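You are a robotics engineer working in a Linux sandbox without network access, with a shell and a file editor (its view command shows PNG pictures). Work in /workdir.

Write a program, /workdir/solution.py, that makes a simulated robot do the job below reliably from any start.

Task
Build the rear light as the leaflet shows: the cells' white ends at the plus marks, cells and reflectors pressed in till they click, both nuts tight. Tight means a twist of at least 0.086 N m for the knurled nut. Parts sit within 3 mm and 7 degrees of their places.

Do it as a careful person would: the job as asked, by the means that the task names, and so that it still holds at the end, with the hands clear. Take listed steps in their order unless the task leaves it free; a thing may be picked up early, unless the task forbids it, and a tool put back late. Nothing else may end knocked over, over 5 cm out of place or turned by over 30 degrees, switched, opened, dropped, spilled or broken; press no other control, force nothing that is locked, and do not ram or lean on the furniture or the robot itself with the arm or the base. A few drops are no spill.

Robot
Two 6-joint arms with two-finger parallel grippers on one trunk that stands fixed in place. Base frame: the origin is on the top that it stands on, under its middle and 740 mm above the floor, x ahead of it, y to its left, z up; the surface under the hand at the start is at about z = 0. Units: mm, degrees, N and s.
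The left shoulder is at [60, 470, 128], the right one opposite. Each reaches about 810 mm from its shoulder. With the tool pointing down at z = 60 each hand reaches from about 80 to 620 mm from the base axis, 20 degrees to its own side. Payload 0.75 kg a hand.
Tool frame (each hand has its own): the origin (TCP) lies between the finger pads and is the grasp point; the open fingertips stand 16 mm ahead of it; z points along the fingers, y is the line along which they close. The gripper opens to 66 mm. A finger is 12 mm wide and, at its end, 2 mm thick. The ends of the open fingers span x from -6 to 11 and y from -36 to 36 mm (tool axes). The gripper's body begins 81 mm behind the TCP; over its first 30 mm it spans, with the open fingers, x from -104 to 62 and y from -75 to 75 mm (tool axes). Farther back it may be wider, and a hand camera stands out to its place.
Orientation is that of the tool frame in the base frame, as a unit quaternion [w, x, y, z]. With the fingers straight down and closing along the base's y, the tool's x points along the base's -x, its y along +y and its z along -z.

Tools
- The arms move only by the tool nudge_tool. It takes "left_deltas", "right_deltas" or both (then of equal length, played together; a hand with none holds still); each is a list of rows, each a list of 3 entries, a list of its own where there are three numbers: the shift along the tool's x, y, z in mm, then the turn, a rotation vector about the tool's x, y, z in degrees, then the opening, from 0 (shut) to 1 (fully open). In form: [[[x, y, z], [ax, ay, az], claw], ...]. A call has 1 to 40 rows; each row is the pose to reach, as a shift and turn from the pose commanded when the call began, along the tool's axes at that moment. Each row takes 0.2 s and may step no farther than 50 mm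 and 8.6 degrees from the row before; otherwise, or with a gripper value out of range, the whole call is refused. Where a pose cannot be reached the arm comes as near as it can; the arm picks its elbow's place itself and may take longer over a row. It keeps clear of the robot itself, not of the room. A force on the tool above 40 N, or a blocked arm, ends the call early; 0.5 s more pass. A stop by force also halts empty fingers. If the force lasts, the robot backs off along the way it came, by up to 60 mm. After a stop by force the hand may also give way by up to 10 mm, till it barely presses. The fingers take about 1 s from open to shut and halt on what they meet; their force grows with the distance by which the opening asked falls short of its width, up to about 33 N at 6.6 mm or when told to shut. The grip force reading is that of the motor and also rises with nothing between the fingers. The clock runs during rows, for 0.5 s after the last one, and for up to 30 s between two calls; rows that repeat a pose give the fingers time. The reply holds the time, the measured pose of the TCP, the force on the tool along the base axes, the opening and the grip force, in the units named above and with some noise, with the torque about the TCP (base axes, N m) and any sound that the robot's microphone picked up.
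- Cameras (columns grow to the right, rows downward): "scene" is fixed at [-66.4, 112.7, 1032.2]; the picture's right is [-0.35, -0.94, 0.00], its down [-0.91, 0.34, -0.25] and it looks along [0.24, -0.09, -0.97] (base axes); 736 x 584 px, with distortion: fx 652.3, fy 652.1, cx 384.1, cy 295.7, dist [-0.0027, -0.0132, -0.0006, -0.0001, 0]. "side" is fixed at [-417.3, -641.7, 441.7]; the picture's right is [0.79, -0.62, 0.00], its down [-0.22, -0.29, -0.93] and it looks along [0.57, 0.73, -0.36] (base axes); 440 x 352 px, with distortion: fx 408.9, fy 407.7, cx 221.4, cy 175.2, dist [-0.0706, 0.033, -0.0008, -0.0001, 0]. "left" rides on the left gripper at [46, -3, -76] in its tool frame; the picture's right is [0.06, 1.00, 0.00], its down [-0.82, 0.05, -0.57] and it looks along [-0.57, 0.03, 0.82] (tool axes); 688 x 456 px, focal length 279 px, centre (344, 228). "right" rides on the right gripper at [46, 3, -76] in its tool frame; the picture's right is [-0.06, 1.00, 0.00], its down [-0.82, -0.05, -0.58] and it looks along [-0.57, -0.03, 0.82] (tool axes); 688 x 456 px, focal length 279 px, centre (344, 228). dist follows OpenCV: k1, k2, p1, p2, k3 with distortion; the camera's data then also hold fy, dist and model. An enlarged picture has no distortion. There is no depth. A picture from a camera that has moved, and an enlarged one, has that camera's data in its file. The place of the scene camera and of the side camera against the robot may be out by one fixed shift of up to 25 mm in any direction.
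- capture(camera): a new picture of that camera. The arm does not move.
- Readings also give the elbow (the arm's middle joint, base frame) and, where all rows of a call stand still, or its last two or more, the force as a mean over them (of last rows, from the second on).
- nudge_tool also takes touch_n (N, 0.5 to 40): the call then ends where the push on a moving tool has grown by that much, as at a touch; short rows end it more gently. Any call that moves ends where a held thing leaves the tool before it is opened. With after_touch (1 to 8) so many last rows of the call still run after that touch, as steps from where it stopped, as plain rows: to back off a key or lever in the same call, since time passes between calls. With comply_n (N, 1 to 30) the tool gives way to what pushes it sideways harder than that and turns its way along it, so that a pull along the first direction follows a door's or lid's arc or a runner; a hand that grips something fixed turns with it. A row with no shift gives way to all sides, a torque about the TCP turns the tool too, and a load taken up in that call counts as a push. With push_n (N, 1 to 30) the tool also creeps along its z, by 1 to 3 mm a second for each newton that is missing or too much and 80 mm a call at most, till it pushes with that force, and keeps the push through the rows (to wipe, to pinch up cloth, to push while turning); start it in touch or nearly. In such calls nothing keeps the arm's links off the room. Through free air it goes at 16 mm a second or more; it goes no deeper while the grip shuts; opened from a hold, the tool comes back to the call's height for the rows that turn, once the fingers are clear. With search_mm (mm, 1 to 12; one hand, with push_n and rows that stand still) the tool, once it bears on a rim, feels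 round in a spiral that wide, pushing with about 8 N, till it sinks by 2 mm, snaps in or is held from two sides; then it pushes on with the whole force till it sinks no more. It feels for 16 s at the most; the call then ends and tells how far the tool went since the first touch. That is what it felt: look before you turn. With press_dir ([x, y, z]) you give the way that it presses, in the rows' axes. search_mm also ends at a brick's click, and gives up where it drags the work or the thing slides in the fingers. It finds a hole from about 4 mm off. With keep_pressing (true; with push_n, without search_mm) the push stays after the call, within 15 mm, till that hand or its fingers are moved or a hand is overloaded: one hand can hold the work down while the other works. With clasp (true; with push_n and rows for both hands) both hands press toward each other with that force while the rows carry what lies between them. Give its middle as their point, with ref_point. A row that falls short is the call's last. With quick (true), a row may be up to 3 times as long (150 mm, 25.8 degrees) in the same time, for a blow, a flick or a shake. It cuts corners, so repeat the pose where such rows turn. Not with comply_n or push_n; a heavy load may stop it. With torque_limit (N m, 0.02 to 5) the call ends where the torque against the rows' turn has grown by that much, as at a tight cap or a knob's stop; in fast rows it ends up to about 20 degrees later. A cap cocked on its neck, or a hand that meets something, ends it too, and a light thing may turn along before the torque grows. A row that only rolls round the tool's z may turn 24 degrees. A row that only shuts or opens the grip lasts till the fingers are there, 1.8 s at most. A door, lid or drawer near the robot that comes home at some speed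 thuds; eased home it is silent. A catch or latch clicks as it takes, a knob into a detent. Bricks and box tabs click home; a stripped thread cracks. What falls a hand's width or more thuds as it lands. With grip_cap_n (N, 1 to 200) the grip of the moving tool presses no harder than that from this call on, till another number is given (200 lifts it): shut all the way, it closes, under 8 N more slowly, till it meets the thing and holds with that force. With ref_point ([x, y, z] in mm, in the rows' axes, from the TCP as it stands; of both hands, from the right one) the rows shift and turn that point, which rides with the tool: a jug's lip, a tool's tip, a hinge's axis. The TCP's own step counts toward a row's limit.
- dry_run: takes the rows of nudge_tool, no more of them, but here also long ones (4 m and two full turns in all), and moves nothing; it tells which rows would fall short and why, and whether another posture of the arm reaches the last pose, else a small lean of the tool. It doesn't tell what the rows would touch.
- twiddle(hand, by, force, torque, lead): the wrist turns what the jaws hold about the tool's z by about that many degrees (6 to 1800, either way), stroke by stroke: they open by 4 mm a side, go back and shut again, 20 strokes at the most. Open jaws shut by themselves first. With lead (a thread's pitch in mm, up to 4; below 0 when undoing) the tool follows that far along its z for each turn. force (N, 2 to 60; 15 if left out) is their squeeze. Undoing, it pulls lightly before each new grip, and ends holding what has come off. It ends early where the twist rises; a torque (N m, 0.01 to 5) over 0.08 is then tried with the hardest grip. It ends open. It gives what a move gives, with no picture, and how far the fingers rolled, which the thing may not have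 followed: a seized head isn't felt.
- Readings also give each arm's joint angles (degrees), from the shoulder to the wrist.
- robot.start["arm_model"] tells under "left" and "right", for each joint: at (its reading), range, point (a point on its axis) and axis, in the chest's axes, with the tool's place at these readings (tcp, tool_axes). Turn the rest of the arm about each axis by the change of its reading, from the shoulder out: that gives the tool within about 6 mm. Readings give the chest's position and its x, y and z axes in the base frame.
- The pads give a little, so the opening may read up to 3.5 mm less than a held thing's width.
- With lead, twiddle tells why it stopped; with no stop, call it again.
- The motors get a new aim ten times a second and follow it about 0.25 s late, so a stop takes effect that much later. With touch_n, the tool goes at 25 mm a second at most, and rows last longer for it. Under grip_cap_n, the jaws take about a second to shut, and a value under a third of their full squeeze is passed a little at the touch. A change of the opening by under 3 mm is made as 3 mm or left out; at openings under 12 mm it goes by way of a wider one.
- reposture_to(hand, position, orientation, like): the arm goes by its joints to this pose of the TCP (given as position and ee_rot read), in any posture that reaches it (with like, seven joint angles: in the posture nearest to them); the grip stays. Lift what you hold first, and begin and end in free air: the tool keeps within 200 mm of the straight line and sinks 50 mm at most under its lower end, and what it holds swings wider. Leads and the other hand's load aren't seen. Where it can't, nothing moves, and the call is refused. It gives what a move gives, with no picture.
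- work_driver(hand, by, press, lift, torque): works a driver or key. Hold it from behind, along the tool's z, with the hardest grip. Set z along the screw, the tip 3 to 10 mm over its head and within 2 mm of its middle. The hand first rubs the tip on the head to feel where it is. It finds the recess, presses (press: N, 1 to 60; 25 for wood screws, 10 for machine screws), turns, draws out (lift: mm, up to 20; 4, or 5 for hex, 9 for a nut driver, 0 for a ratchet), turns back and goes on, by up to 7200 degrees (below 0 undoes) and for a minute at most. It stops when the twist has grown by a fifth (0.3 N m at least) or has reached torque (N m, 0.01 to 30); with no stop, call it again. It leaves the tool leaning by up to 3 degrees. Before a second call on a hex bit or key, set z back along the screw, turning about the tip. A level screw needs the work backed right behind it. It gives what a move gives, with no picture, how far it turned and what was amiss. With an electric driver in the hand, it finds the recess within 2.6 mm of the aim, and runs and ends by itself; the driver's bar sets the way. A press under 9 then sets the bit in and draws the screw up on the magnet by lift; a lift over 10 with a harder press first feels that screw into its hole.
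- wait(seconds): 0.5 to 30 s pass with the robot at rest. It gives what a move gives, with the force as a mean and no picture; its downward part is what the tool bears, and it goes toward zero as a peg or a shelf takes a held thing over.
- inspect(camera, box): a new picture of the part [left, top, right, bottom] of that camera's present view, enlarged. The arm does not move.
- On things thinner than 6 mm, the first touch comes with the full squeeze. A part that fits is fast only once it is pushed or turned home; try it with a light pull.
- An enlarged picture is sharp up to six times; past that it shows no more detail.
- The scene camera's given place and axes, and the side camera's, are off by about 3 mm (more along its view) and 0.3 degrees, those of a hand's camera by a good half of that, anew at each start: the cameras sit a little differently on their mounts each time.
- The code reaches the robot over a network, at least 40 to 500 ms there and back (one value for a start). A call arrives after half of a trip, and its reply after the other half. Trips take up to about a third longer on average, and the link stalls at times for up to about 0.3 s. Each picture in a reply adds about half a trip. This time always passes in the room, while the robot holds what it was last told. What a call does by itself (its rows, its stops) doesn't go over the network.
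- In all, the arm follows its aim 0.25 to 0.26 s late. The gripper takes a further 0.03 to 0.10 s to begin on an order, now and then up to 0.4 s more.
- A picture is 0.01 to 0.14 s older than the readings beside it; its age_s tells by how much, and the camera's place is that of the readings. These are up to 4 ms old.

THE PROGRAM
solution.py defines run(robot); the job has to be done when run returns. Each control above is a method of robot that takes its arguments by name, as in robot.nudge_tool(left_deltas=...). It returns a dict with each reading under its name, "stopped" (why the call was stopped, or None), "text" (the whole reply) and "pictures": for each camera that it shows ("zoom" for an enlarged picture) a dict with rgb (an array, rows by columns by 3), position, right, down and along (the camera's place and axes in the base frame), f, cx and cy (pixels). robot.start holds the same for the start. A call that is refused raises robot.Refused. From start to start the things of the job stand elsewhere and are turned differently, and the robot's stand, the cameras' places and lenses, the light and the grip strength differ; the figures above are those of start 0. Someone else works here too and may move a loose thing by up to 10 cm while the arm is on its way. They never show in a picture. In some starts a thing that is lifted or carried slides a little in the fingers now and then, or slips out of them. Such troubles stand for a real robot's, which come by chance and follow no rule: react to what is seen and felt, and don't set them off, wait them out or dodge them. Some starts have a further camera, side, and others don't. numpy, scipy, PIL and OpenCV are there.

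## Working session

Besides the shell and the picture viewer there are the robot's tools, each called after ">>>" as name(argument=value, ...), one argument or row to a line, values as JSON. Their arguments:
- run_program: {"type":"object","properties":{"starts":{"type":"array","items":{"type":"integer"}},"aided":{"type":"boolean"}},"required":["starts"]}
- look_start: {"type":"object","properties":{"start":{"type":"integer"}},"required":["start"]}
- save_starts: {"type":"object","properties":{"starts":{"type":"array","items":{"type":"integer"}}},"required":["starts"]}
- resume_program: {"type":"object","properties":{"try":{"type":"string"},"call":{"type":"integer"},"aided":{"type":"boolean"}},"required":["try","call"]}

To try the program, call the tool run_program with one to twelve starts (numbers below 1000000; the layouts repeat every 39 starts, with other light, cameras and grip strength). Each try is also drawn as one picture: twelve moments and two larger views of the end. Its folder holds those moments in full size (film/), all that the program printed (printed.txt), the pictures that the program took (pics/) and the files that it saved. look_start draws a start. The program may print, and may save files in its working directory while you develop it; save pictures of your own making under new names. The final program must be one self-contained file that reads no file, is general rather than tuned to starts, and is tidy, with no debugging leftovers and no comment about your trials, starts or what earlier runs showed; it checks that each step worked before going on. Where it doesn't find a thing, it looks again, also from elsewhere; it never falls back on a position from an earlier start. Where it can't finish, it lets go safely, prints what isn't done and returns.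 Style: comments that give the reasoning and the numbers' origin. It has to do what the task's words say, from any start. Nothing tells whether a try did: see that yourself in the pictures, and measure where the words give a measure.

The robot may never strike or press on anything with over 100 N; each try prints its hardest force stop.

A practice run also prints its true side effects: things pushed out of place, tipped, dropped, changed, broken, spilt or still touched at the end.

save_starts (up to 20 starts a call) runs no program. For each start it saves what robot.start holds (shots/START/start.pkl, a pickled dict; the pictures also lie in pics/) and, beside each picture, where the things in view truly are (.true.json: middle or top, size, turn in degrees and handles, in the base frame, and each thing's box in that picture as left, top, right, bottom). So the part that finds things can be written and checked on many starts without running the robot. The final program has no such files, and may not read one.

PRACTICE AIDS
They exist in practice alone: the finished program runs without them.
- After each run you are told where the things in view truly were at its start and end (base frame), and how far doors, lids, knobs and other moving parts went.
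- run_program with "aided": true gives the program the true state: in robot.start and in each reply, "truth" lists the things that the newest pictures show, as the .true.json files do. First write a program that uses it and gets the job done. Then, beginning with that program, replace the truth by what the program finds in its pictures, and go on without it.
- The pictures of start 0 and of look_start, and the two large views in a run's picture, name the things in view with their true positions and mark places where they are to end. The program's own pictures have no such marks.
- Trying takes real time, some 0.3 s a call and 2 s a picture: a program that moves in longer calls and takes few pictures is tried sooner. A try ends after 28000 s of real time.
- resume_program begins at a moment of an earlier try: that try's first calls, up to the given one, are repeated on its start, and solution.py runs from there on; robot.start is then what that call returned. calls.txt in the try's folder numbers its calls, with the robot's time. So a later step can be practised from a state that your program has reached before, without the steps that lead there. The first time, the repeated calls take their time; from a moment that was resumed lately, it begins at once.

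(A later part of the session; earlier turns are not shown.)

```bash
cd /workdir && ls -la && ls src dev runs && wc -l src/* dev/*.py && cat src/a_base.py src/b_vision.py
```

```text
total 40
drwxr-xr-x  8 agent agent 4096 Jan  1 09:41 .
drwxr-xr-x 22 root  root  4096 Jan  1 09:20 ..
drwxr-xr-x  2 agent agent 4096 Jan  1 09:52 dev
drwxr-xr-x  2 agent agent 4096 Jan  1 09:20 pics
drwxr-xr-x  9 agent agent 4096 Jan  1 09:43 runs
drwxr-xr-x 42 agent agent 4096 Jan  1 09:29 shots
-rw-r--r--  1 agent agent 5199 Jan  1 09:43 solution.py
drwxr-xr-x  2 agent agent 4096 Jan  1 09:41 src
drwxr-xr-x  3 agent agent 4096 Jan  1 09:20 start0
dev:
a.png
b.png
ba0.py
ba1.pkl
ba1.py
ba2.py
ba3.py
c.png
cal1.py
cal2.py
cal3.py
cal_007_start12.pkl
cal_007_start29.pkl
cal_007_start5.pkl
cams0.pkl
fr1.py
fr2.py
geo.py
kin.py
lib0.py
m0.png
m12.png
m16.png
m20.png
m24.png
m28.png
m32.png
m36.png
m4.png
m8.png
mo.py
mont.py
shapes_p.py
t1.py
t2.py
t3.py
top0.png
top1.png

runs:
002_start1
004_start5
005_start5
006_start5
007_start12
007_start29
007_start5

src:
a_base.py
b_vision.py
   67 src/a_base.py
  261 src/b_vision.py
   29 dev/ba0.py
   11 dev/ba1.py
   29 dev/ba2.py
   15 dev/ba3.py
   24 dev/cal1.py
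   34 dev/cal2.py
   19 dev/cal3.py
   20 dev/fr1.py
    9 dev/fr2.py
   24 dev/geo.py
   21 dev/kin.py
   33 dev/lib0.py
   11 dev/mo.py
   13 dev/mont.py
  140 dev/shapes_p.py
   20 dev/t1.py
   17 dev/t2.py
   17 dev/t3.py
  814 total
import math

import cv2
import numpy as np
from scipy.spatial.transform import Rotation

# ----------------------------------------------------------------------------------------
# Geometry. Poses are 4 x 4 matrices; lengths are in mm and angles in degrees throughout.
# ----------------------------------------------------------------------------------------
EX, EY, EZ = np.eye(3)
DEG = math.pi / 180


def turn(vector):
    return cv2.Rodrigues(np.asarray(vector, float) * DEG)[0]


def turn_vector(R):
    return Rotation.from_matrix(R).as_rotvec() / DEG


def pose(position=(0, 0, 0), R=None, yaw=0.0):
    T = np.eye(4)
    T[:3, :3] = turn(EZ * yaw) if R is None else R
    T[:3, 3] = position
    return T


def inverse(T):
    return pose(-T[:3, :3].T @ T[:3, 3], T[:3, :3].T)


def carry(T, points):
    return np.asarray(points, float) @ T[:3, :3].T + T[:3, 3]


def displaced(T, twist):
    """T shifted and turned about its own origin, both along the parent's axes."""
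    return pose(T[:3, 3] + twist[:3], turn(twist[3:]) @ T[:3, :3])


def gap(T, start):
    """The twist that takes start to T."""
    return np.r_[T[:3, 3] - start[:3, 3], turn_vector(T[:3, :3] @ start[:3, :3].T)]


def heading(v):
    return math.atan2(v[1], v[0]) / DEG


def wrap(angle, period=360.0):
    return (angle + period / 2) % period - period / 2


def unit(v):
    v = np.asarray(v, float)
    return v / np.maximum(np.linalg.norm(v, axis=-1, keepdims=True), 1e-9)


def angle_between(a, b):
    return math.acos(np.clip(unit(a) @ unit(b), -1, 1)) / DEG


def norm(v):
    return float(np.linalg.norm(v))


# ----------------------------------------------------------------------------------------
# Vision: a thing's pose is found by laying its known edges onto the edges in a picture.
# ----------------------------------------------------------------------------------------
# A tone is a mix of log R, G, B that is higher on a thing than beside it. Steps in it do not
# depend on exposure or colour cast. ANY takes a step of either sign.
ANY, LIGHT, DARK, RED, GREEN, TEAL, YELLOW, BLUE, PALE = range(9)
TONES = np.array([[0, 0, 0], [.33, .34, .33], [-.33, -.34, -.33], [1, -.7, -.3], [-.6, 1, -.4],
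                  [-1, .6, .4], [.4, .6, -1], [-.5, -1.5, 2], [1, 0, 0]], np.float32)
OUTLINE, MARK, FLANK = range(3)


class View:
    """One picture with its lens and the camera's pose as read."""

    def __init__(self, picture, hidden=()):
        self.rgb = np.asarray(picture["rgb"])
        self.f, self.centre = float(picture["f"]), np.array([picture["cx"], picture["cy"]])
        self.dist = np.array(picture.get("dist", [0] * 5), float)
        self.fy = float(picture.get("fy", self.f))
        u, _, vt = np.linalg.svd(np.array([picture[k] for k in ("right", "down", "along")], float).T)
        self.pose = pose(picture["position"], u @ vt)
        self.size = np.array(self.rgb.shape[1::-1])
        self.smooth = cv2.GaussianBlur(self.rgb.astype(np.float32), (0, 0), 0.7)
        self.clear = np.ones(self.rgb.shape[:2], np.uint8)
        for outline in hidden:
            cv2.fillPoly(self.clear, [np.round(self.project(outline)).astype(np.int32)], 0)

    def project(self, points):
        """Pixels of points given in the camera's frame."""
        n = points[..., :2] / np.maximum(points[..., 2:], 1.0)
        if self.dist.any():
            r2 = np.minimum((n * n).sum(-1, keepdims=True), 1.5)
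            n = n * (1 + self.dist[0] * r2 + self.dist[1] * r2 * r2)
        return n * [self.f, self.fy] + self.centre

    def shows(self, pixels, margin=3):
        inside = ((pixels >= margin) & (pixels < self.size - 1 - margin)).all(-1)
        at = np.clip(np.round(pixels), 0, self.size - 1).astype(int)
        return inside & (self.clear[at[..., 1], at[..., 0]] > 0)

    def colours(self, pixels):
        flat = pixels.reshape(len(pixels), -1, 2).astype(np.float32)
        found = cv2.remap(self.smooth, flat, None, cv2.INTER_LINEAR, borderMode=cv2.BORDER_REPLICATE)
        return found.reshape(pixels.shape[:-1] + (3,))


class Shape:
    """Points along a thing's edges, and boxes that stand for its bulk.

    An OUTLINE point lies on a rounded edge between two faces and counts while just one of them
    faces the camera. A MARK is a border on one face. A FLANK lies on a cylinder's axis and
    stands for one of its two sides. Each has the direction that leads off the thing.
    """

    def __init__(self):
        self.points = np.zeros((0, 15))     # place, tangent, two normals, radius, kind, tone
        self.boxes = []

    def add(self, places, tangent, first, second, radius, kind, tone):
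        rows = np.zeros((len(places), 15))
        rows[:, :3], rows[:, 3:6], rows[:, 6:9], rows[:, 9:12] = places, tangent, first, second
        rows[:, 12:] = radius, kind, tone
        self.points = np.vstack([self.points, rows])

    def line(self, a, b, first, second, kind, tone, radius=0.0, count=None):
        a, b = np.array(a, float), np.array(b, float)
        count = count or int(np.clip(round(norm(b - a) / 1.5), 2, 36))
        along = (np.arange(count)[:, None] + 0.8) / (count + 0.6)
        self.add(a + along * (b - a), unit(b - a), first, second, radius, kind, tone)

    def ring(self, centre, size, face, kind, tone, radius=0.0, count=40, hole=False):
        a = unit(np.cross(face, EX))
        t = (np.arange(count)[:, None] + 0.5) * 2 * math.pi / count
        out = np.cos(t) * a + np.sin(t) * np.cross(face, a)
        self.add(centre + out * (size - radius), np.cross(face, out), face, -out if hole else out,
                 radius, kind, tone)

    def flanks(self, a, b, size, tone, count=None):
        for side in (EX, -EX):
            self.line(a, b, side, side, FLANK, tone, size, count)

    def border(self, corners, z, kind, tone, radius=0.0, face=EZ, count=None):
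        """The sides of a level polygon whose corners run anticlockwise."""
        corners = np.c_[corners, np.full(len(corners), z)]
        for a, b in zip(corners, np.roll(corners, -1, 0)):
            out = unit(np.cross(b - a, EZ))
            inward = (out + face) * radius
            self.line(a - inward, b - inward, face, out, kind, tone, radius, count)

    def solid(self, centre, half_x, half_y, low, high):
        self.boxes.append((np.array([centre[0], centre[1], (low + high) / 2]),
                           np.array([half_x, half_y, (high - low) / 2])))

    def hides(self, points, eye, margin):
        """Which of the points lie behind this shape's boxes, grown by margin, as seen from eye."""
        hidden = np.zeros(len(points), bool)
        ray = eye - points
        ray[np.abs(ray) < 1e-6] = 1e-6
        for centre, half in self.boxes:
            a, b = (centre - half - margin - points) / ray, (centre + half + margin - points) / ray
            enter, leave = np.minimum(a, b).max(1), np.maximum(a, b).min(1)
            hidden |= (enter < leave) & (enter > 0) & (enter < 1)
        return hidden

    def seen_from(self, eye):
        """Places, tangents, outward directions and tones of all points, and which of them show."""
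        P = self.points
        kind, first, second = P[:, 13], P[:, 6:9], P[:, 9:12]
        sight = unit(eye - P[:, :3])
        a, b = (sight * first).sum(1), (sight * second).sum(1)
        across = unit(np.cross(P[:, 3:6], sight))
        lean = np.where((kind == MARK)[:, None], second, first + second)
        sign = np.where(kind == FLANK, first[:, 0], np.sign((across * lean).sum(1)))
        out = across * sign[:, None]
        places = P[:, :3] + out * P[:, 12:13]
        shown = np.where(kind == MARK, a > 0.15, (kind == FLANK) | (a * b < 0))
        return places, P[:, 3:6], out, P[:, 14].astype(int), shown & ~self.hides(places, eye, 0.2)


def rectangle(x, y, half_x, half_y):
    return np.array([[1, 1], [-1, 1], [-1, -1], [1, -1]]) * [half_x, half_y] + [x, y]


def visible_edges(shape, T, view, others=()):
    """Edge points of the shape, at T in the camera's frame, that the view should show."""
    places, tangents, out, tones, shown = shape.seen_from(inverse(T)[:3, 3])
    points = carry(T, places)
    for other, where in others:
        back = inverse(where)
        shown &= ~other.hides(carry(back, points), back[:3, 3], 0.8)
    pixels = view.project(points)
    shown &= view.shows(pixels) & (points[:, 2] > 20)
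    index = np.flatnonzero(shown)
    points, pixels = points[index], pixels[index]
    along = unit(view.project(points + 0.1 * tangents[index] @ T[:3, :3].T) - pixels)
    normals = along[:, ::-1] * [1, -1]
    outward = view.project(points + 0.1 * out[index] @ T[:3, :3].T) - pixels
    normals *= np.where((normals * outward).sum(1, keepdims=True) < 0, -1, 1)
    return places[index], pixels, normals, tones[index], index


def edge_profiles(view, pixels, normals, tones, reach):
    """How much each place within reach pixels across an edge looks like it (0 to 1), and the step."""
    steps = np.arange(-reach - 2, reach + 3)[None, :, None, None]
    beside = np.array([-1.5, 0, 1.5])[None, None, :, None]
    n = normals[:, None, None, :]
    rgb = view.colours(pixels[:, None, None, :] + n * steps + n[..., ::-1] * [1, -1] * beside).mean(2)
    size = np.linalg.norm(rgb[:, :-2] - rgb[:, 2:], axis=2)
    log = np.log(rgb + 20)                   # the 20 keeps the grain in dark places small
    drop = log[:, :-2] - log[:, 2:]
    signed = np.einsum("nkc,nc->nk", drop, TONES[tones])
    signed = np.where((tones == ANY)[:, None], np.linalg.norm(drop, axis=2) * 0.6, signed)
    signed = np.maximum(signed - 0.02, 0)
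    return signed / (signed + 0.12), size


def find_edges(view, pixels, normals, tones, reach):
    """For each point, the offset of the best edge along its normal and that edge's quality."""
    quality, size = edge_profiles(view, pixels, normals, tones, reach)
    before, here, after = size[:, :-2], size[:, 1:-1], size[:, 2:]
    offsets = np.arange(-reach, reach + 1)
    score = quality[:, 1:-1] * ((here >= before) & (here > after))
    best = (score * np.exp(-0.7 * (offsets / reach) ** 2)).argmax(1)
    at = np.arange(len(best)), best
    fine = 0.5 * (before[at] - after[at]) / np.minimum(before[at] - 2 * here[at] + after[at], -1e-6)
    return offsets[best] + np.clip(fine, -0.5, 0.5), score[at]


def freedom(frame, shifts, turns, origin):
    """Twists (columns) of a thing at origin when frame shifts and turns along its own axes by these sizes."""
    R, lever = frame[:3, :3], origin - frame[:3, 3]
    columns = [np.r_[R[:, k] * s, 0, 0, 0] for k, s in enumerate(shifts) if s]
    columns += [np.r_[np.cross(R[:, k], lever) * s * DEG, R[:, k] * s] for k, s in enumerate(turns) if s]
    return np.array(columns).T


def pixel_slopes(view, T, places, normals):
    """Pixels along each normal per unit of a twist of T."""
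    points = carry(T, places)
    z = points[:, 2:]
    slope = np.c_[normals, -(normals * points[:, :2] / z).sum(1)] * view.f / z
    return np.c_[slope, np.cross(points - T[:3, 3], slope) * DEG]


class Fit:
    """A pose in the camera's frame, the share and number of edge points that agree, its covariance."""

    def __init__(self, T, share=0.0, count=0, covariance=None):
        self.pose, self.share, self.count = T, share, count
        self.covariance = np.eye(6) * 1e4 if covariance is None else covariance


def refine(shape, T, views, free, others=(), reach=6, start=None):
    """Gauss-Newton on the edges; free holds the twists, of one standard deviation each, that T may take."""
    z = np.zeros(free.shape[1]) if start is None else np.array(start, float)
    fit = Fit(T)
    for width in (reach, reach, reach * 0.6, reach * 0.4, 2, 2):
        width = int(max(width, 2))
        now = displaced(T, free @ z)
        slopes, offsets, weights = [], [], []
        for view in views:
            places, pixels, normals, tones, _ = visible_edges(shape, now, view, others)
            if len(places):
                offset, quality = find_edges(view, pixels, normals, tones, width)
                slopes.append(pixel_slopes(view, now, places, normals) @ free)
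                offsets.append(offset)
                weights.append(quality)
        if sum(map(len, offsets)) < 8:
            return Fit(T)
        J, e, quality = np.vstack(slopes), np.concatenate(offsets), np.concatenate(weights)
        step = np.zeros_like(z)
        for scale in np.geomspace(max(width * 0.5, 1.0), max(width * 0.15, 0.6), 5):
            w = quality / (1 + ((e - J @ step) / scale) ** 2) ** 2 / max(scale, 1.0) ** 2
            H = J.T @ (J * w[:, None]) + np.eye(len(z))
            step = np.linalg.solve(H, J.T @ (w * e) - z)
        z += step
        agree = (np.abs(e - J @ step) < 1.2) & (quality > 0.25)
        fit = Fit(displaced(T, free @ z), agree.mean(), int(agree.sum()), free @ np.linalg.solve(H, free.T))
    return fit


def search(shape, T, views, free, others=(), keep=4):
    """Like refine, but from afar: slides the edges over the first view and refines the best matches."""
    view = views[0]
    places, pixels, normals, tones, _ = visible_edges(shape, T, view, others)
    if len(places) < 8:
        return Fit(T)
    every = max(1, len(places) // 130)
    places, pixels, normals, tones = places[::every], pixels[::every], normals[::every], tones[::every]
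    moves = np.concatenate([pixel_slopes(view, T, places, np.tile(n, (len(places), 1))) @ free
                            for n in np.eye(2)])
    _, spread, axes = np.linalg.svd(moves / math.sqrt(len(places)), full_matrices=False)
    if spread[0] < 2.0:
        return refine(shape, T, views, free, others)
    # A grid out to 2.7 standard deviations along the directions that move the edges most.
    pitch = 3.0
    while np.prod(2 * np.floor(2.7 * spread / pitch) + 1) > 30000:
        pitch *= 1.15
    ranges = [np.arange(-(2.7 * s // pitch), 2.7 * s // pitch + 1) * pitch / max(s, 1e-6) for s in spread]
    grid = np.stack(np.meshgrid(*ranges), -1).reshape(-1, len(spread))
    grid = grid[np.linalg.norm(grid, axis=1) < 3.2] @ axes
    log = cv2.GaussianBlur(np.log(view.smooth + 20), (0, 0), pitch * 0.4)
    gx, gy = cv2.Sobel(log, -1, 1, 0, scale=pitch / 8), cv2.Sobel(log, -1, 0, 1, scale=pitch / 8)
    shifted = (moves @ grid.T).reshape(2, len(places), -1) + pixels.T[:, :, None]
    x, y = (np.clip(np.round(shifted[k]), 0, view.size[k] - 1).astype(int) for k in (0, 1))
    score = np.zeros(len(grid))
    for i, (n, tone) in enumerate(zip(normals, tones)):
        drop = -(gx[y[i], x[i]] * n[0] + gy[y[i], x[i]] * n[1])
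        signed = np.linalg.norm(drop, axis=1) * 0.6 if tone == ANY else drop @ TONES[tone]
        score += signed / (np.abs(signed) + 0.12) * view.clear[y[i], x[i]]
    score = score / len(places) - 0.006 * (grid ** 2).sum(1)
    fits = []
    for _ in range(keep):
        best = score.argmax()
        if score[best] < 0:
            break
        fits.append(refine(shape, T, views, free, others, max(6, 1.5 * pitch), grid[best]))
        score[np.linalg.norm((grid - grid[best]) @ axes.T * spread, axis=1) < 1.7 * pitch] = -1
    return max(fits, key=lambda fit: fit.share * fit.count, default=Fit(T))
```

```bash
cd /workdir && cat dev/shapes_p.py dev/kin.py dev/lib0.py dev/geo.py dev/cal2.py
```

```text
exec(open('/workdir/src/a_base.py').read()); exec(open('/workdir/src/b_vision.py').read())
from types import SimpleNamespace as NS
def hexagon(x,y,r,a0=0): 
    t=(np.arange(6)*60+a0)*DEG; return np.c_[x+r*np.cos(t),y+r*np.sin(t)]
PH=dict(plx=55,ply=105,plz=12,plr=1.2,bx=45,by=95,bz=15.5,br=5.5,lx=17.3,ly=38,lw=4.7,lz=31,cx=12,cy0=73.5,cy1=88,cz=31,cr=.7,hx=29,hy=72,hz=36.3,hr=.7,sy=61.5,sr=2.5,sz=65,st=1.5,px=12,pa=3.3,pw=1.1,mx=-12,mw=2.8,mh=1.1,gx=16,gy=11,gr=2,gz=40,tx=26,tz=40.5,hb=24)
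def holder(d,extra=True):
    d=NS(**d); S=Shape()
    S.border(rectangle(0,0,d.plx,d.ply),d.plz,OUTLINE,BLUE,d.plr,count=30)
    S.border(rectangle(0,0,d.hx,d.hy),d.hz,OUTLINE,DARK,d.hr,count=24)
    for s in (1,-1):
        for t in (1,-1):
            S.border(hexagon(d.bx*t,d.by*s,d.br),d.bz,OUTLINE,LIGHT,.3,count=3); S.solid((d.bx*t,d.by*s),5,5,12,15.5)
            for u in (1,-1): S.solid((t*19.5,s*38+u*9.1),3,1.5,26,37.5)
            S.solid((t*26,s*38),.5,5,26,40.5); S.solid((t*28,0),1,72,26,36.3)
        S.solid((0,s*71),29,1,26,36.3); S.solid((0,s*61.5),2.6,2.6,26,65); S.solid((0,s*61.5),5,5,26,35); S.solid((0,s*81),12,7.5,12,31); S.solid((0,s*81),5,5,31,34); S.solid((16,s*11),2,2,26,40)
        S.border(rectangle(0,s*d.ly,d.lx,d.lw),d.lz,MARK,LIGHT,count=12)
        S.border(rectangle(d.mx,s*d.ly,d.mh,d.mw),d.lz,MARK,DARK,count=2)
        a,w=d.pa,d.pw
        S.border(np.array([(a,-w),(a,w),(w,w),(w,a),(-w,a),(-w,w),(-a,w),(-a,-w),(-w,-w),(-w,-a),(w,-a),(w,-w)])+[d.px,s*d.ly],d.lz,MARK,RED,count=1)
        S.border(rectangle(0,s*(d.cy0+d.cy1)/2,d.cx,(d.cy1-d.cy0)/2),d.cz,OUTLINE,LIGHT,d.cr,count=8)
        S.flanks((0,s*d.sy,42),(0,s*d.sy,63),d.sr,ANY,count=12)
        S.ring(np.array([0,s*d.sy,d.sz]),d.st,EZ,OUTLINE,ANY,count=10)
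        S.flanks((d.gx,s*d.gy,30),(d.gx,s*d.gy,37),d.gr,DARK,count=5)
    S.solid((0,0),29,72,12,26)
    return S
def draw(shape,T,view,others=(),img=None,scale=1):
    if img is None:
        img=(255*(view.rgb[:,:,::-1]/255.)**.7).astype(np.uint8); img[view.clear==0,2]=np.maximum(img[view.clear==0,2],70); img=cv2.resize(img,None,fx=scale,fy=scale,interpolation=cv2.INTER_CUBIC)
    places,pixels,normals,tones,_=visible_edges(shape,T,view,others)
    if len(places):
        o,q=find_edges(view,pixels,normals,tones,2)
        for p,a,b in zip(pixels,o,q):
            cv2.circle(img,tuple(np.round(((p+.5)*scale-.5)*8).astype(int)),9,(0,255,0) if abs(a)<1.2 and b>.25 else (255,0,255),-1,cv2.LINE_AA,3)
    return img
def montage(ims,nc,out,sc=1):
    ims=[cv2.resize(i,(int(688*sc),int(456*sc)),interpolation=cv2.INTER_AREA) for i in ims]
    while len(ims)%nc: ims.append(ims[0]*0)
    cv2.imwrite(out,np.vstack([np.hstack(ims[k:k+nc]) for k in range(0,len(ims),nc)]))
def bundle(make,D,fixed,items,rounds=(8,5,3,2,2),prior=1.0,others=lambda i:()):
    """items: list of [T, views, (optional make kwargs)]"""
    D=dict(D); ks=[k for k in D if k not in fixed]; D0=dict(D); nk=len(ks)
    for width in rounds:
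        rows=[];es=[];qs=[]
        for i,it in enumerate(items):
            T,views=it[:2]; kw=it[2] if len(it)>2 else {}
            S=make(D,**kw); eye=inverse(T)[:3,3]; base=S.seen_from(eye)[0]
            dP=[(make({**D,k:D[k]+.01},**kw).seen_from(eye)[0]-base)/.01 for k in ks]
            for v in views:
                places,pixels,normals,tones,idx=visible_edges(S,T,v,others(i))
                if not len(idx): continue
                o,q=find_edges(v,pixels,normals,tones,width); sl=pixel_slopes(v,T,places,normals)
                J=np.zeros((len(idx),nk+6*len(items))); J[:,nk+6*i:nk+6*i+6]=sl
                for j in range(nk): J[:,j]=((dP[j][idx]@T[:3,:3].T)*sl[:,:3]).sum(1)
                rows.append(J);es.append(o);qs.append(q)
        J=np.vstack(rows);e=np.concatenate(es);q=np.concatenate(qs); st=np.zeros(J.shape[1]); pr=np.r_[np.full(nk,1/prior**2),np.full(6*len(items),.02)]
        z=np.r_[[D[k]-D0[k] for k in ks],np.zeros(6*len(items))]
        for sc in np.geomspace(max(width*.5,1),max(width*.15,.6),5):
            w=q/(1+((e-J@st)/sc)**2)**2; H=J.T@(J*w[:,None])+np.diag(pr); st=np.linalg.solve(H,J.T@(w*e)-pr*z)
        for j,k in enumerate(ks): D[k]+=st[j]
        for i,it in enumerate(items): it[0]=displaced(it[0],st[nk+6*i:nk+6*i+6])
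        r=e-J@st; print(width,'agree',((abs(r)<1.2)&(q>.25)).mean().round(2),'med',np.median(abs(r[q>.25])).round(2))
    sd=np.sqrt(np.diag(np.linalg.inv(H)))
    print(' '.join(f'{k}={D[k]:.2f}({sd[j]:.2f})' for j,k in enumerate(ks)))
    return D
def mount(sg):
    R=np.array([[.0599*sg,.9982,0],[-.8168,.049*sg,-.5748],[-.5737,.0344*sg,.8183]]).T; u,s,v=np.linalg.svd(R)
    return pose((46.5,-2.75*sg,-76.1),u@v)
PF=dict(x1=6,x0=-5,y0=0,zt=16,bx=-8,by=0,ox=14,oy=22,tx=6,ty=2,px=0)
def fingers(d,w=66):
    d=NS(**d); S=Shape()
    for s in (1,-1):
        f=lambda x,y,z:(x,s*(w/2+y),z)
        if w>3:
            S.line(f(d.x1,d.y0,d.zt),f(d.x0,d.y0,d.zt),-s*EY,-s*EY,MARK,DARK,count=10)
            S.line(f(d.x0,d.y0,d.zt),f(d.bx,d.by,-25),-s*EY,-EX,MARK,DARK,count=24)
        S.line(f(d.tx,d.ty,d.zt),f(d.ox,d.oy,-20),EX,EZ,MARK,DARK,count=24)
    S.points[:,6:9]=-EZ
    return S
PB=dict(hx=23,hy=17,z=8,r=.4,zg=6.4,gx=16,gy=11,gr=2.7,lr=4.5,lz=12,lt=3.3,dr=2.6,dz=14,c1x=-18,c1y=10,c1a=2.5,c1b=4,c2x=-18,c2y=-10,c2a=2.5,c2b=3.5,cz=9,lx=0,z0=0)
def uprights(S,hx,hy,z0,z1,tone,r,count=None):
    for a in(1,-1):
        for b in(1,-1): S.line((a*(hx-r),b*(hy-r),z0),(a*(hx-r),b*(hy-r),z1),a*EX,b*EY,OUTLINE,tone,r,count)
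def board(d):
    d=NS(**d);S=Shape()
    S.border(rectangle(0,0,d.hx,d.hy),d.z,OUTLINE,GREEN,d.r,count=20)
    c=rectangle(0,0,d.hx,d.hy)
    for a,b in zip(c,np.roll(c,-1,0)):
        a,b=np.r_[a,d.zg],np.r_[b,d.zg]; S.line(a,b,unit(np.cross(b-a,EZ)),-EZ,MARK,GREEN,count=20)
    S.border(c,d.z0,OUTLINE,ANY,.4,-EZ,count=14)
    for s in(1,-1): S.ring(np.array([d.gx,s*d.gy,d.z]),d.gr,EZ,OUTLINE,ANY,count=16,hole=True)
    S.flanks((d.lx,0,8.5),(d.lx,0,11),d.lr,PALE,count=3); S.ring(np.array([d.lx,0,d.z]),d.lr,-EZ,OUTLINE,PALE,count=20)
    S.ring(np.array([d.lx,0,d.lz]),d.lr,EZ,OUTLINE,PALE,count=20)
    S.border(rectangle(d.c1x,d.c1y,d.c1a,d.c1b),d.cz,OUTLINE,DARK,count=4);S.border(rectangle(d.c2x,d.c2y,d.c2a,d.c2b),d.cz,OUTLINE,DARK,count=4)
    return S
PR=dict(hx=22,hy=14.5,z=10,r=.6,zb=3,bx=22,by=14.5,z0=0)
def reflector(d):
    d=NS(**d);S=Shape()
    S.border(rectangle(0,0,d.hx,d.hy),d.z,OUTLINE,RED,d.r,count=20); c=rectangle(0,0,d.hx,d.hy)
    for a,b in zip(c,np.roll(c,-1,0)):
        a,b=np.r_[a,d.zb],np.r_[b,d.zb]; S.line(a,b,unit(np.cross(b-a,EZ)),-EZ,MARK,PALE,count=20)
    S.border(rectangle(0,0,d.bx,d.by),d.z0,OUTLINE,DARK,.5,-EZ,count=20); uprights(S,d.hx,d.hy,4,9,RED,.6,4)
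    return S
PC=dict(hx=29,hy=72,z=20,r=.7,sy=61,sr=3.2,lr=12,fy=32,fa=24,fb=16.5,fz=22,ia=22.5,ib=15,z0=0)
def cover(d):
    d=NS(**d);S=Shape()
    S.border(rectangle(0,0,d.hx,d.hy),d.z,OUTLINE,RED,d.r,count=30);S.border(rectangle(0,0,d.hx,d.hy),d.z0,OUTLINE,RED,.3,-EZ,count=30); uprights(S,d.hx,d.hy,1,19,RED,.6,8)
    S.ring(np.array([0,0,d.z]),d.lr,EZ,MARK,ANY,count=30)
    for s in(1,-1):
        S.ring(np.array([0,s*d.sy,d.z]),d.sr,EZ,OUTLINE,ANY,count=16,hole=True)
        S.border(rectangle(0,s*d.fy,d.fa,d.fb),d.fz,OUTLINE,ANY,count=14)
        S.border(rectangle(0,s*d.fy,d.ia,d.ib)[::-1],d.fz,OUTLINE,ANY,count=14)
    return S
PN=dict(R=8.7,z=11,h=2.6,z0=0,Rs=8.9,Rb=8.7)
def nut(d):
    d=NS(**d);S=Shape()
    S.ring(EZ*d.z,d.R,EZ,OUTLINE,YELLOW,count=60);S.ring(EZ*d.z0,d.Rb,-EZ,OUTLINE,YELLOW,count=60);S.flanks(EZ*.5,EZ*10.5,d.Rs,YELLOW,10);S.ring(EZ*d.z,d.h,EZ,MARK,LIGHT,count=30,hole=True)
    return S
PU=dict(R=12,z=10.5,ri=11,z0=0)
def cup(d):
    d=NS(**d);S=Shape()
    S.ring(EZ*d.z,d.R,EZ,MARK,ANY,count=50);S.ring(EZ*d.z,d.ri,EZ,MARK,ANY,count=40,hole=True);S.ring(EZ*d.z0,d.R,-EZ,OUTLINE,ANY,count=40);S.flanks(EZ*.5,EZ*10,d.R,ANY,6)
    return S
PE=dict(R=7,a=-25,b=25,w=15,r=.6,Rw=7)
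def xring(S,x,size,face,kind,tone,radius=0,count=30,band=False):
    t=(np.arange(count)[:,None]+.5)*2*np.pi/count; out=np.cos(t)*EY+np.sin(t)*EZ
    if band: S.add(EX*x+out*size,np.cross(EX,out),out,face,0,MARK,tone)
    else: S.add(EX*x-face*radius+out*(size-radius),np.cross(EX,out),face,out,radius,kind,tone)
def cell(d):
    d=NS(**d);S=Shape()
    S.flanks(EX*-24,EX*14,d.R,TEAL,24);S.flanks(EX*16,EX*23,d.Rw,LIGHT,6)
    xring(S,d.a,d.R,-EX,OUTLINE,TEAL,d.r);xring(S,d.b,d.Rw,EX,OUTLINE,LIGHT,d.r);xring(S,d.w,d.R,EX,MARK,TEAL,band=True)
    return S
PH.update(plr=1.2,bx=44,by=94,bz=16.2,br=5.75,lx=17.08,lw=4.65,lz=30.7,cx=11.6,cy0=72.6,cy1=87.7,cz=31.2,cr=.4,hz=36.1,hr=.5,sy=61,sz=64.7,px=13.3,pa=3.3,pw=1.14,mx=-13.1,mw=2.73,mh=.85)
PF.update(x1=8.5,x0=-1.2,y0=0.05,zt=16.2,bx=-15.7,by=3.9,ox=15.3,oy=18.4,tx=8.5,ty=1.65)
def finger_outlines(w,M):
    out=[]
    for s in(1,-1):
        P=np.array([(10,-1,18),(10,3,18),(17,19,-20),(17,90,-20),(-60,90,-20),(-75,6,-45),(-17,2.6,-25),(-2.2,-1,16.2)])
        out.append(carry(inverse(M),(P+[0,w/2,0])*[1,s,1]))
    return out
import numpy as np
from scipy.spatial.transform import Rotation as Rot
def Rx(d): c,s=np.cos(np.radians(d)),np.sin(np.radians(d)); return np.array([[1,0,0],[0,c,-s],[0,s,c]])
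def Ry(d): c,s=np.cos(np.radians(d)),np.sin(np.radians(d)); return np.array([[c,0,s],[0,1,0],[-s,0,c]])
def Rz(d): c,s=np.cos(np.radians(d)),np.sin(np.radians(d)); return np.array([[c,-s,0],[s,c,0],[0,0,1]])
def vec(R): return Rot.from_matrix(R).as_rotvec(degrees=True)
def fk(q,sg,P=(60,470,128,60,300,300,199.7)):
    R=Rz(-sg*q[0])@Ry(q[1]); p=np.array([P[0],sg*P[1],P[2]])+R@[P[3],0,P[4]]
    R=R@Ry(q[2]); p=p+R@[0,0,P[5]]
    R=R@Rz(-sg*q[3])@Ry(q[4])@Rz(-sg*q[5])
    return p+R@[0,0,P[6]],R
def ik(p,R,sg,q0):
    q=np.array(q0,float)
    for it in range(20):
        p0,R0=fk(q,sg); e=np.r_[p-p0,vec(R@R0.T)]
        if abs(e).max()<1e-5: break
        J=np.array([np.r_[(a:=fk(q+1e-3*np.eye(6)[j],sg))[0]-p0,vec(a[1]@R0.T)]/1e-3 for j in range(6)]).T
        q+=np.linalg.solve(J,e)
    return q
def rd(r,n):
    q=r[n+'_ee_rot']; return np.array(r[n+'_position']),Rot.from_quat([q[1],q[2],q[3],q[0]]).as_matrix(),np.array(r[n+'_joint angles'])[[0,1,3,4,5,6]]
import numpy as np, pickle, math
from scipy.spatial.transform import Rotation as Rot
DOWN=np.diag([-1.,1,-1])
def Rz(d): return Rot.from_euler('z',d,degrees=True).as_matrix()
def rv(v): return Rot.from_rotvec(np.array(v,float),degrees=True).as_matrix()
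def vec(R): return Rot.from_matrix(R).as_rotvec(degrees=True)
LOG=[]
def strip(r): return {k:v for k,v in r.items() if k!='pictures'}
class Arm:
    def __init__(s,robot,name):
        s.robot=robot; s.name=name; s.read(robot.start); s.cp=s.p.copy(); s.cR=s.R.copy(); s.claw=1
    def read(s,r):
        s.r=r; s.p=np.array(r[s.name+'_position'],float); q=r[s.name+'_ee_rot']; s.R=Rot.from_quat([q[1],q[2],q[3],q[0]]).as_matrix()
        s.q=np.array(r[s.name+'_joint angles']); s.F=np.array(r[s.name+'_ft_force'])
    def rows(s,poses,**kw):
        rows=[[[float(x) for x in s.cR.T@(p-s.cp)],[float(x) for x in vec(s.cR.T@R)],float(c)] for p,R,c in poses]
        r=s.robot.nudge_tool(**{s.name+'_deltas':rows},**kw)
        s.cp,s.cR,s.claw=poses[-1]; s.read(r); LOG.append(('move',s.name,s.cp.copy(),s.cR.copy(),strip(r))); return r
    def go(s,p,R=None,claw=None,step=30,hold=0,**kw):
        p=np.array(p,float); R=s.cR if R is None else R; claw=s.claw if claw is None else claw
        w=vec(s.cR.T@R); n=max(1,math.ceil(np.linalg.norm(p-s.cp)/step),math.ceil(np.linalg.norm(w)/8))
        return s.rows([(s.cp+(p-s.cp)*i/n,s.cR@rv(w*i/n),claw) for i in range(1,n+1)]+[(p,R,claw)]*hold,**kw)
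    def show(s,tag=''):
        print(tag,'t',s.r['time'],'cmd',s.cp.round(1),'err',(s.p-s.cp).round(1),'rot',vec(s.R@s.cR.T).round(1),'q',s.q,'F',s.F,s.r['stopped'])
    def pic(s,box=None):
        r=s.robot.capture(camera=s.name) if box is None else s.robot.inspect(camera=s.name,box=box)
        p=list(r['pictures'].values())[0]; LOG.append(('pic',s.name,box,{k:v for k,v in p.items() if k!='rgb'},strip(s.r))); return p
def save(): pickle.dump(LOG,open('log.pkl','wb'))
def camR(p):
    R=np.array([p['right'],p['down'],p['along']],float).T
    u,s,v=np.linalg.svd(R); return u@v
def proj(p,X):
    c=(np.atleast_2d(X)-np.array(p['position']))@camR(p); return c[:,:2]/c[:,2:]*p['f']+[p['cx'],p['cy']]
import numpy as np, cv2, json, pickle, glob
from scipy.spatial.transform import Rotation as Rot
def camR(p): 
    R=np.array([p['right'],p['down'],p['along']],float).T
    u,s,v=np.linalg.svd(R); return u@v
def ray(p,uv):
    uv=np.atleast_2d(np.array(uv,float))
    K=np.array([[p['f'],0,p['cx']],[0,p.get('fy',p['f']),p['cy']],[0,0,1]])
    n=cv2.undistortPoints(uv.reshape(-1,1,2),K,np.array(p.get('dist',[0]*5),float)).reshape(-1,2)
    return np.c_[n,np.ones(len(n))]@camR(p).T
def onz(p,uv,z):
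    d=ray(p,uv); o=np.array(p['position']); return o+d*((z-o[2])/d[:,2])[:,None]
def proj(p,X):
    X=np.atleast_2d(X); c=(X-np.array(p['position']))@camR(p)
    K=np.array([[p['f'],0,p['cx']],[0,p.get('fy',p['f']),p['cy']],[0,0,1]])
    return cv2.projectPoints(c.astype(float),np.zeros(3),np.zeros(3),K,np.array(p.get('dist',[0]*5),float))[0].reshape(-1,2)
def truth(s):
    T={}
    for f in glob.glob(f'/workdir/shots/{s}/pics/*.true.json'):
        for t in json.load(open(f))['things']: T[(t['name'],tuple(t['centre']))]=t
    return list(T.values())
def start(s): return pickle.load(open(f'/workdir/shots/{s}/start.pkl','rb'))
def load(png):
    p=json.load(open(png[:-4]+'.json')); p['rgb']=cv2.imread(png)[:,:,::-1].copy(); return p
from shapes_p import *; import pickle,kin
np.set_printoptions(linewidth=220,suppress=True,precision=2)
def chain(q,sg):
    R=kin.Rz(-sg*q[0]); p=np.array([60,sg*470,128.]); ax=[-sg*EZ,R[:,1]]; pt=[p,p]
    R=R@kin.Ry(q[1]); p=p+R@[60,0,300]; ax.append(R[:,1]); pt.append(p)
    R=R@kin.Ry(q[2]); p=p+R@[0,0,300]; ax.append(-sg*R[:,2]); pt.append(p)
    R=R@kin.Rz(-sg*q[3]); ax.append(R[:,1]); pt.append(p)
    R=R@kin.Ry(q[4]); ax.append(-sg*R[:,2]); pt.append(p); R=R@kin.Rz(-sg*q[5])
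    t=p+R@[0,0,199.7]
    J=np.array([np.r_[np.cross(a,t-c)*DEG,a] for a,c in zip(ax,pt)]).T
    return pose(t,R),J,np.array(ax),np.array(pt)
def grav(q,sg):
    T,J,ax,pt=chain(q,sg); cs=[((pt[1]+pt[2])/2,.8),((pt[2]+pt[3])/2,.6),(pt[3]+T[:3,2]*70,.8)]
    g=np.zeros(6)
    for j in range(6):
        for k,(c,m) in enumerate(cs):
            if j<=(1,3,5)[k]: g[j]+=np.cross(c-pt[j],-EZ*m*9.81e-3)@ax[j]
    return g
if __name__=='__main__':
  for run in ('007_start5','007_start12','007_start29'):
    out=pickle.load(open(f'cal_{run}.pkl','rb'))
    for n,sg in(('left',1),('right',-1)):
        O=[o for o in out if o['n']==n and o['share']>.7]
        rows=[];es=[];W=[];Q=[]
        for o in O:
            q=kin.ik(o['read'][:3,3],o['read'][:3,:3],sg,np.array(o['r'][n+'_joint angles'])[[0,1,3,4,5,6]]); T,J,ax,pt=chain(q,sg); g=grav(q,sg)
            Hf=freedom(pose((265,-35,0)),(1,1,1),(0,0,1),T[:3,3]); Tf=freedom(T,(1,1,1),(1,1,0),T[:3,3])
            rows.append(np.c_[J,J[:,1]*g[1],J[:,2]*g[2],J[:,4]*g[4],J[:,3]*g[3],Hf,Tf]); es.append(gap(o['true'],o['read'])); Q.append(q)
        A=np.array(rows);e=np.array(es); w=np.array([1,1,1,4,4,4.])
        for name,pr in (('off',[3]*6+[1e-4]*4+[3,3,.5,.1]+[1e-4]*5),('off+g',[3]*6+[1]*4+[3,3,.5,.1]+[1e-4]*5),('all',[3]*6+[1]*4+[3,3,.5,.1]+[1,1,1,.3,.3])):
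            pr=np.array(pr); B=(A*w[None,:,None]).reshape(-1,A.shape[2]); x=np.linalg.solve(B.T@B/.25+np.diag(1/pr**2),B.T@(e*w).ravel()/.25); r=e-A@x
            print(run,n,name,x,'res',r.std(0))
        if run=='007_start5' and n=='left':
            for q,rr,a in zip(Q[::2],r[::2],A[::2]): print(q.round(),rr,np.linalg.solve(a[:,:6],rr))
```

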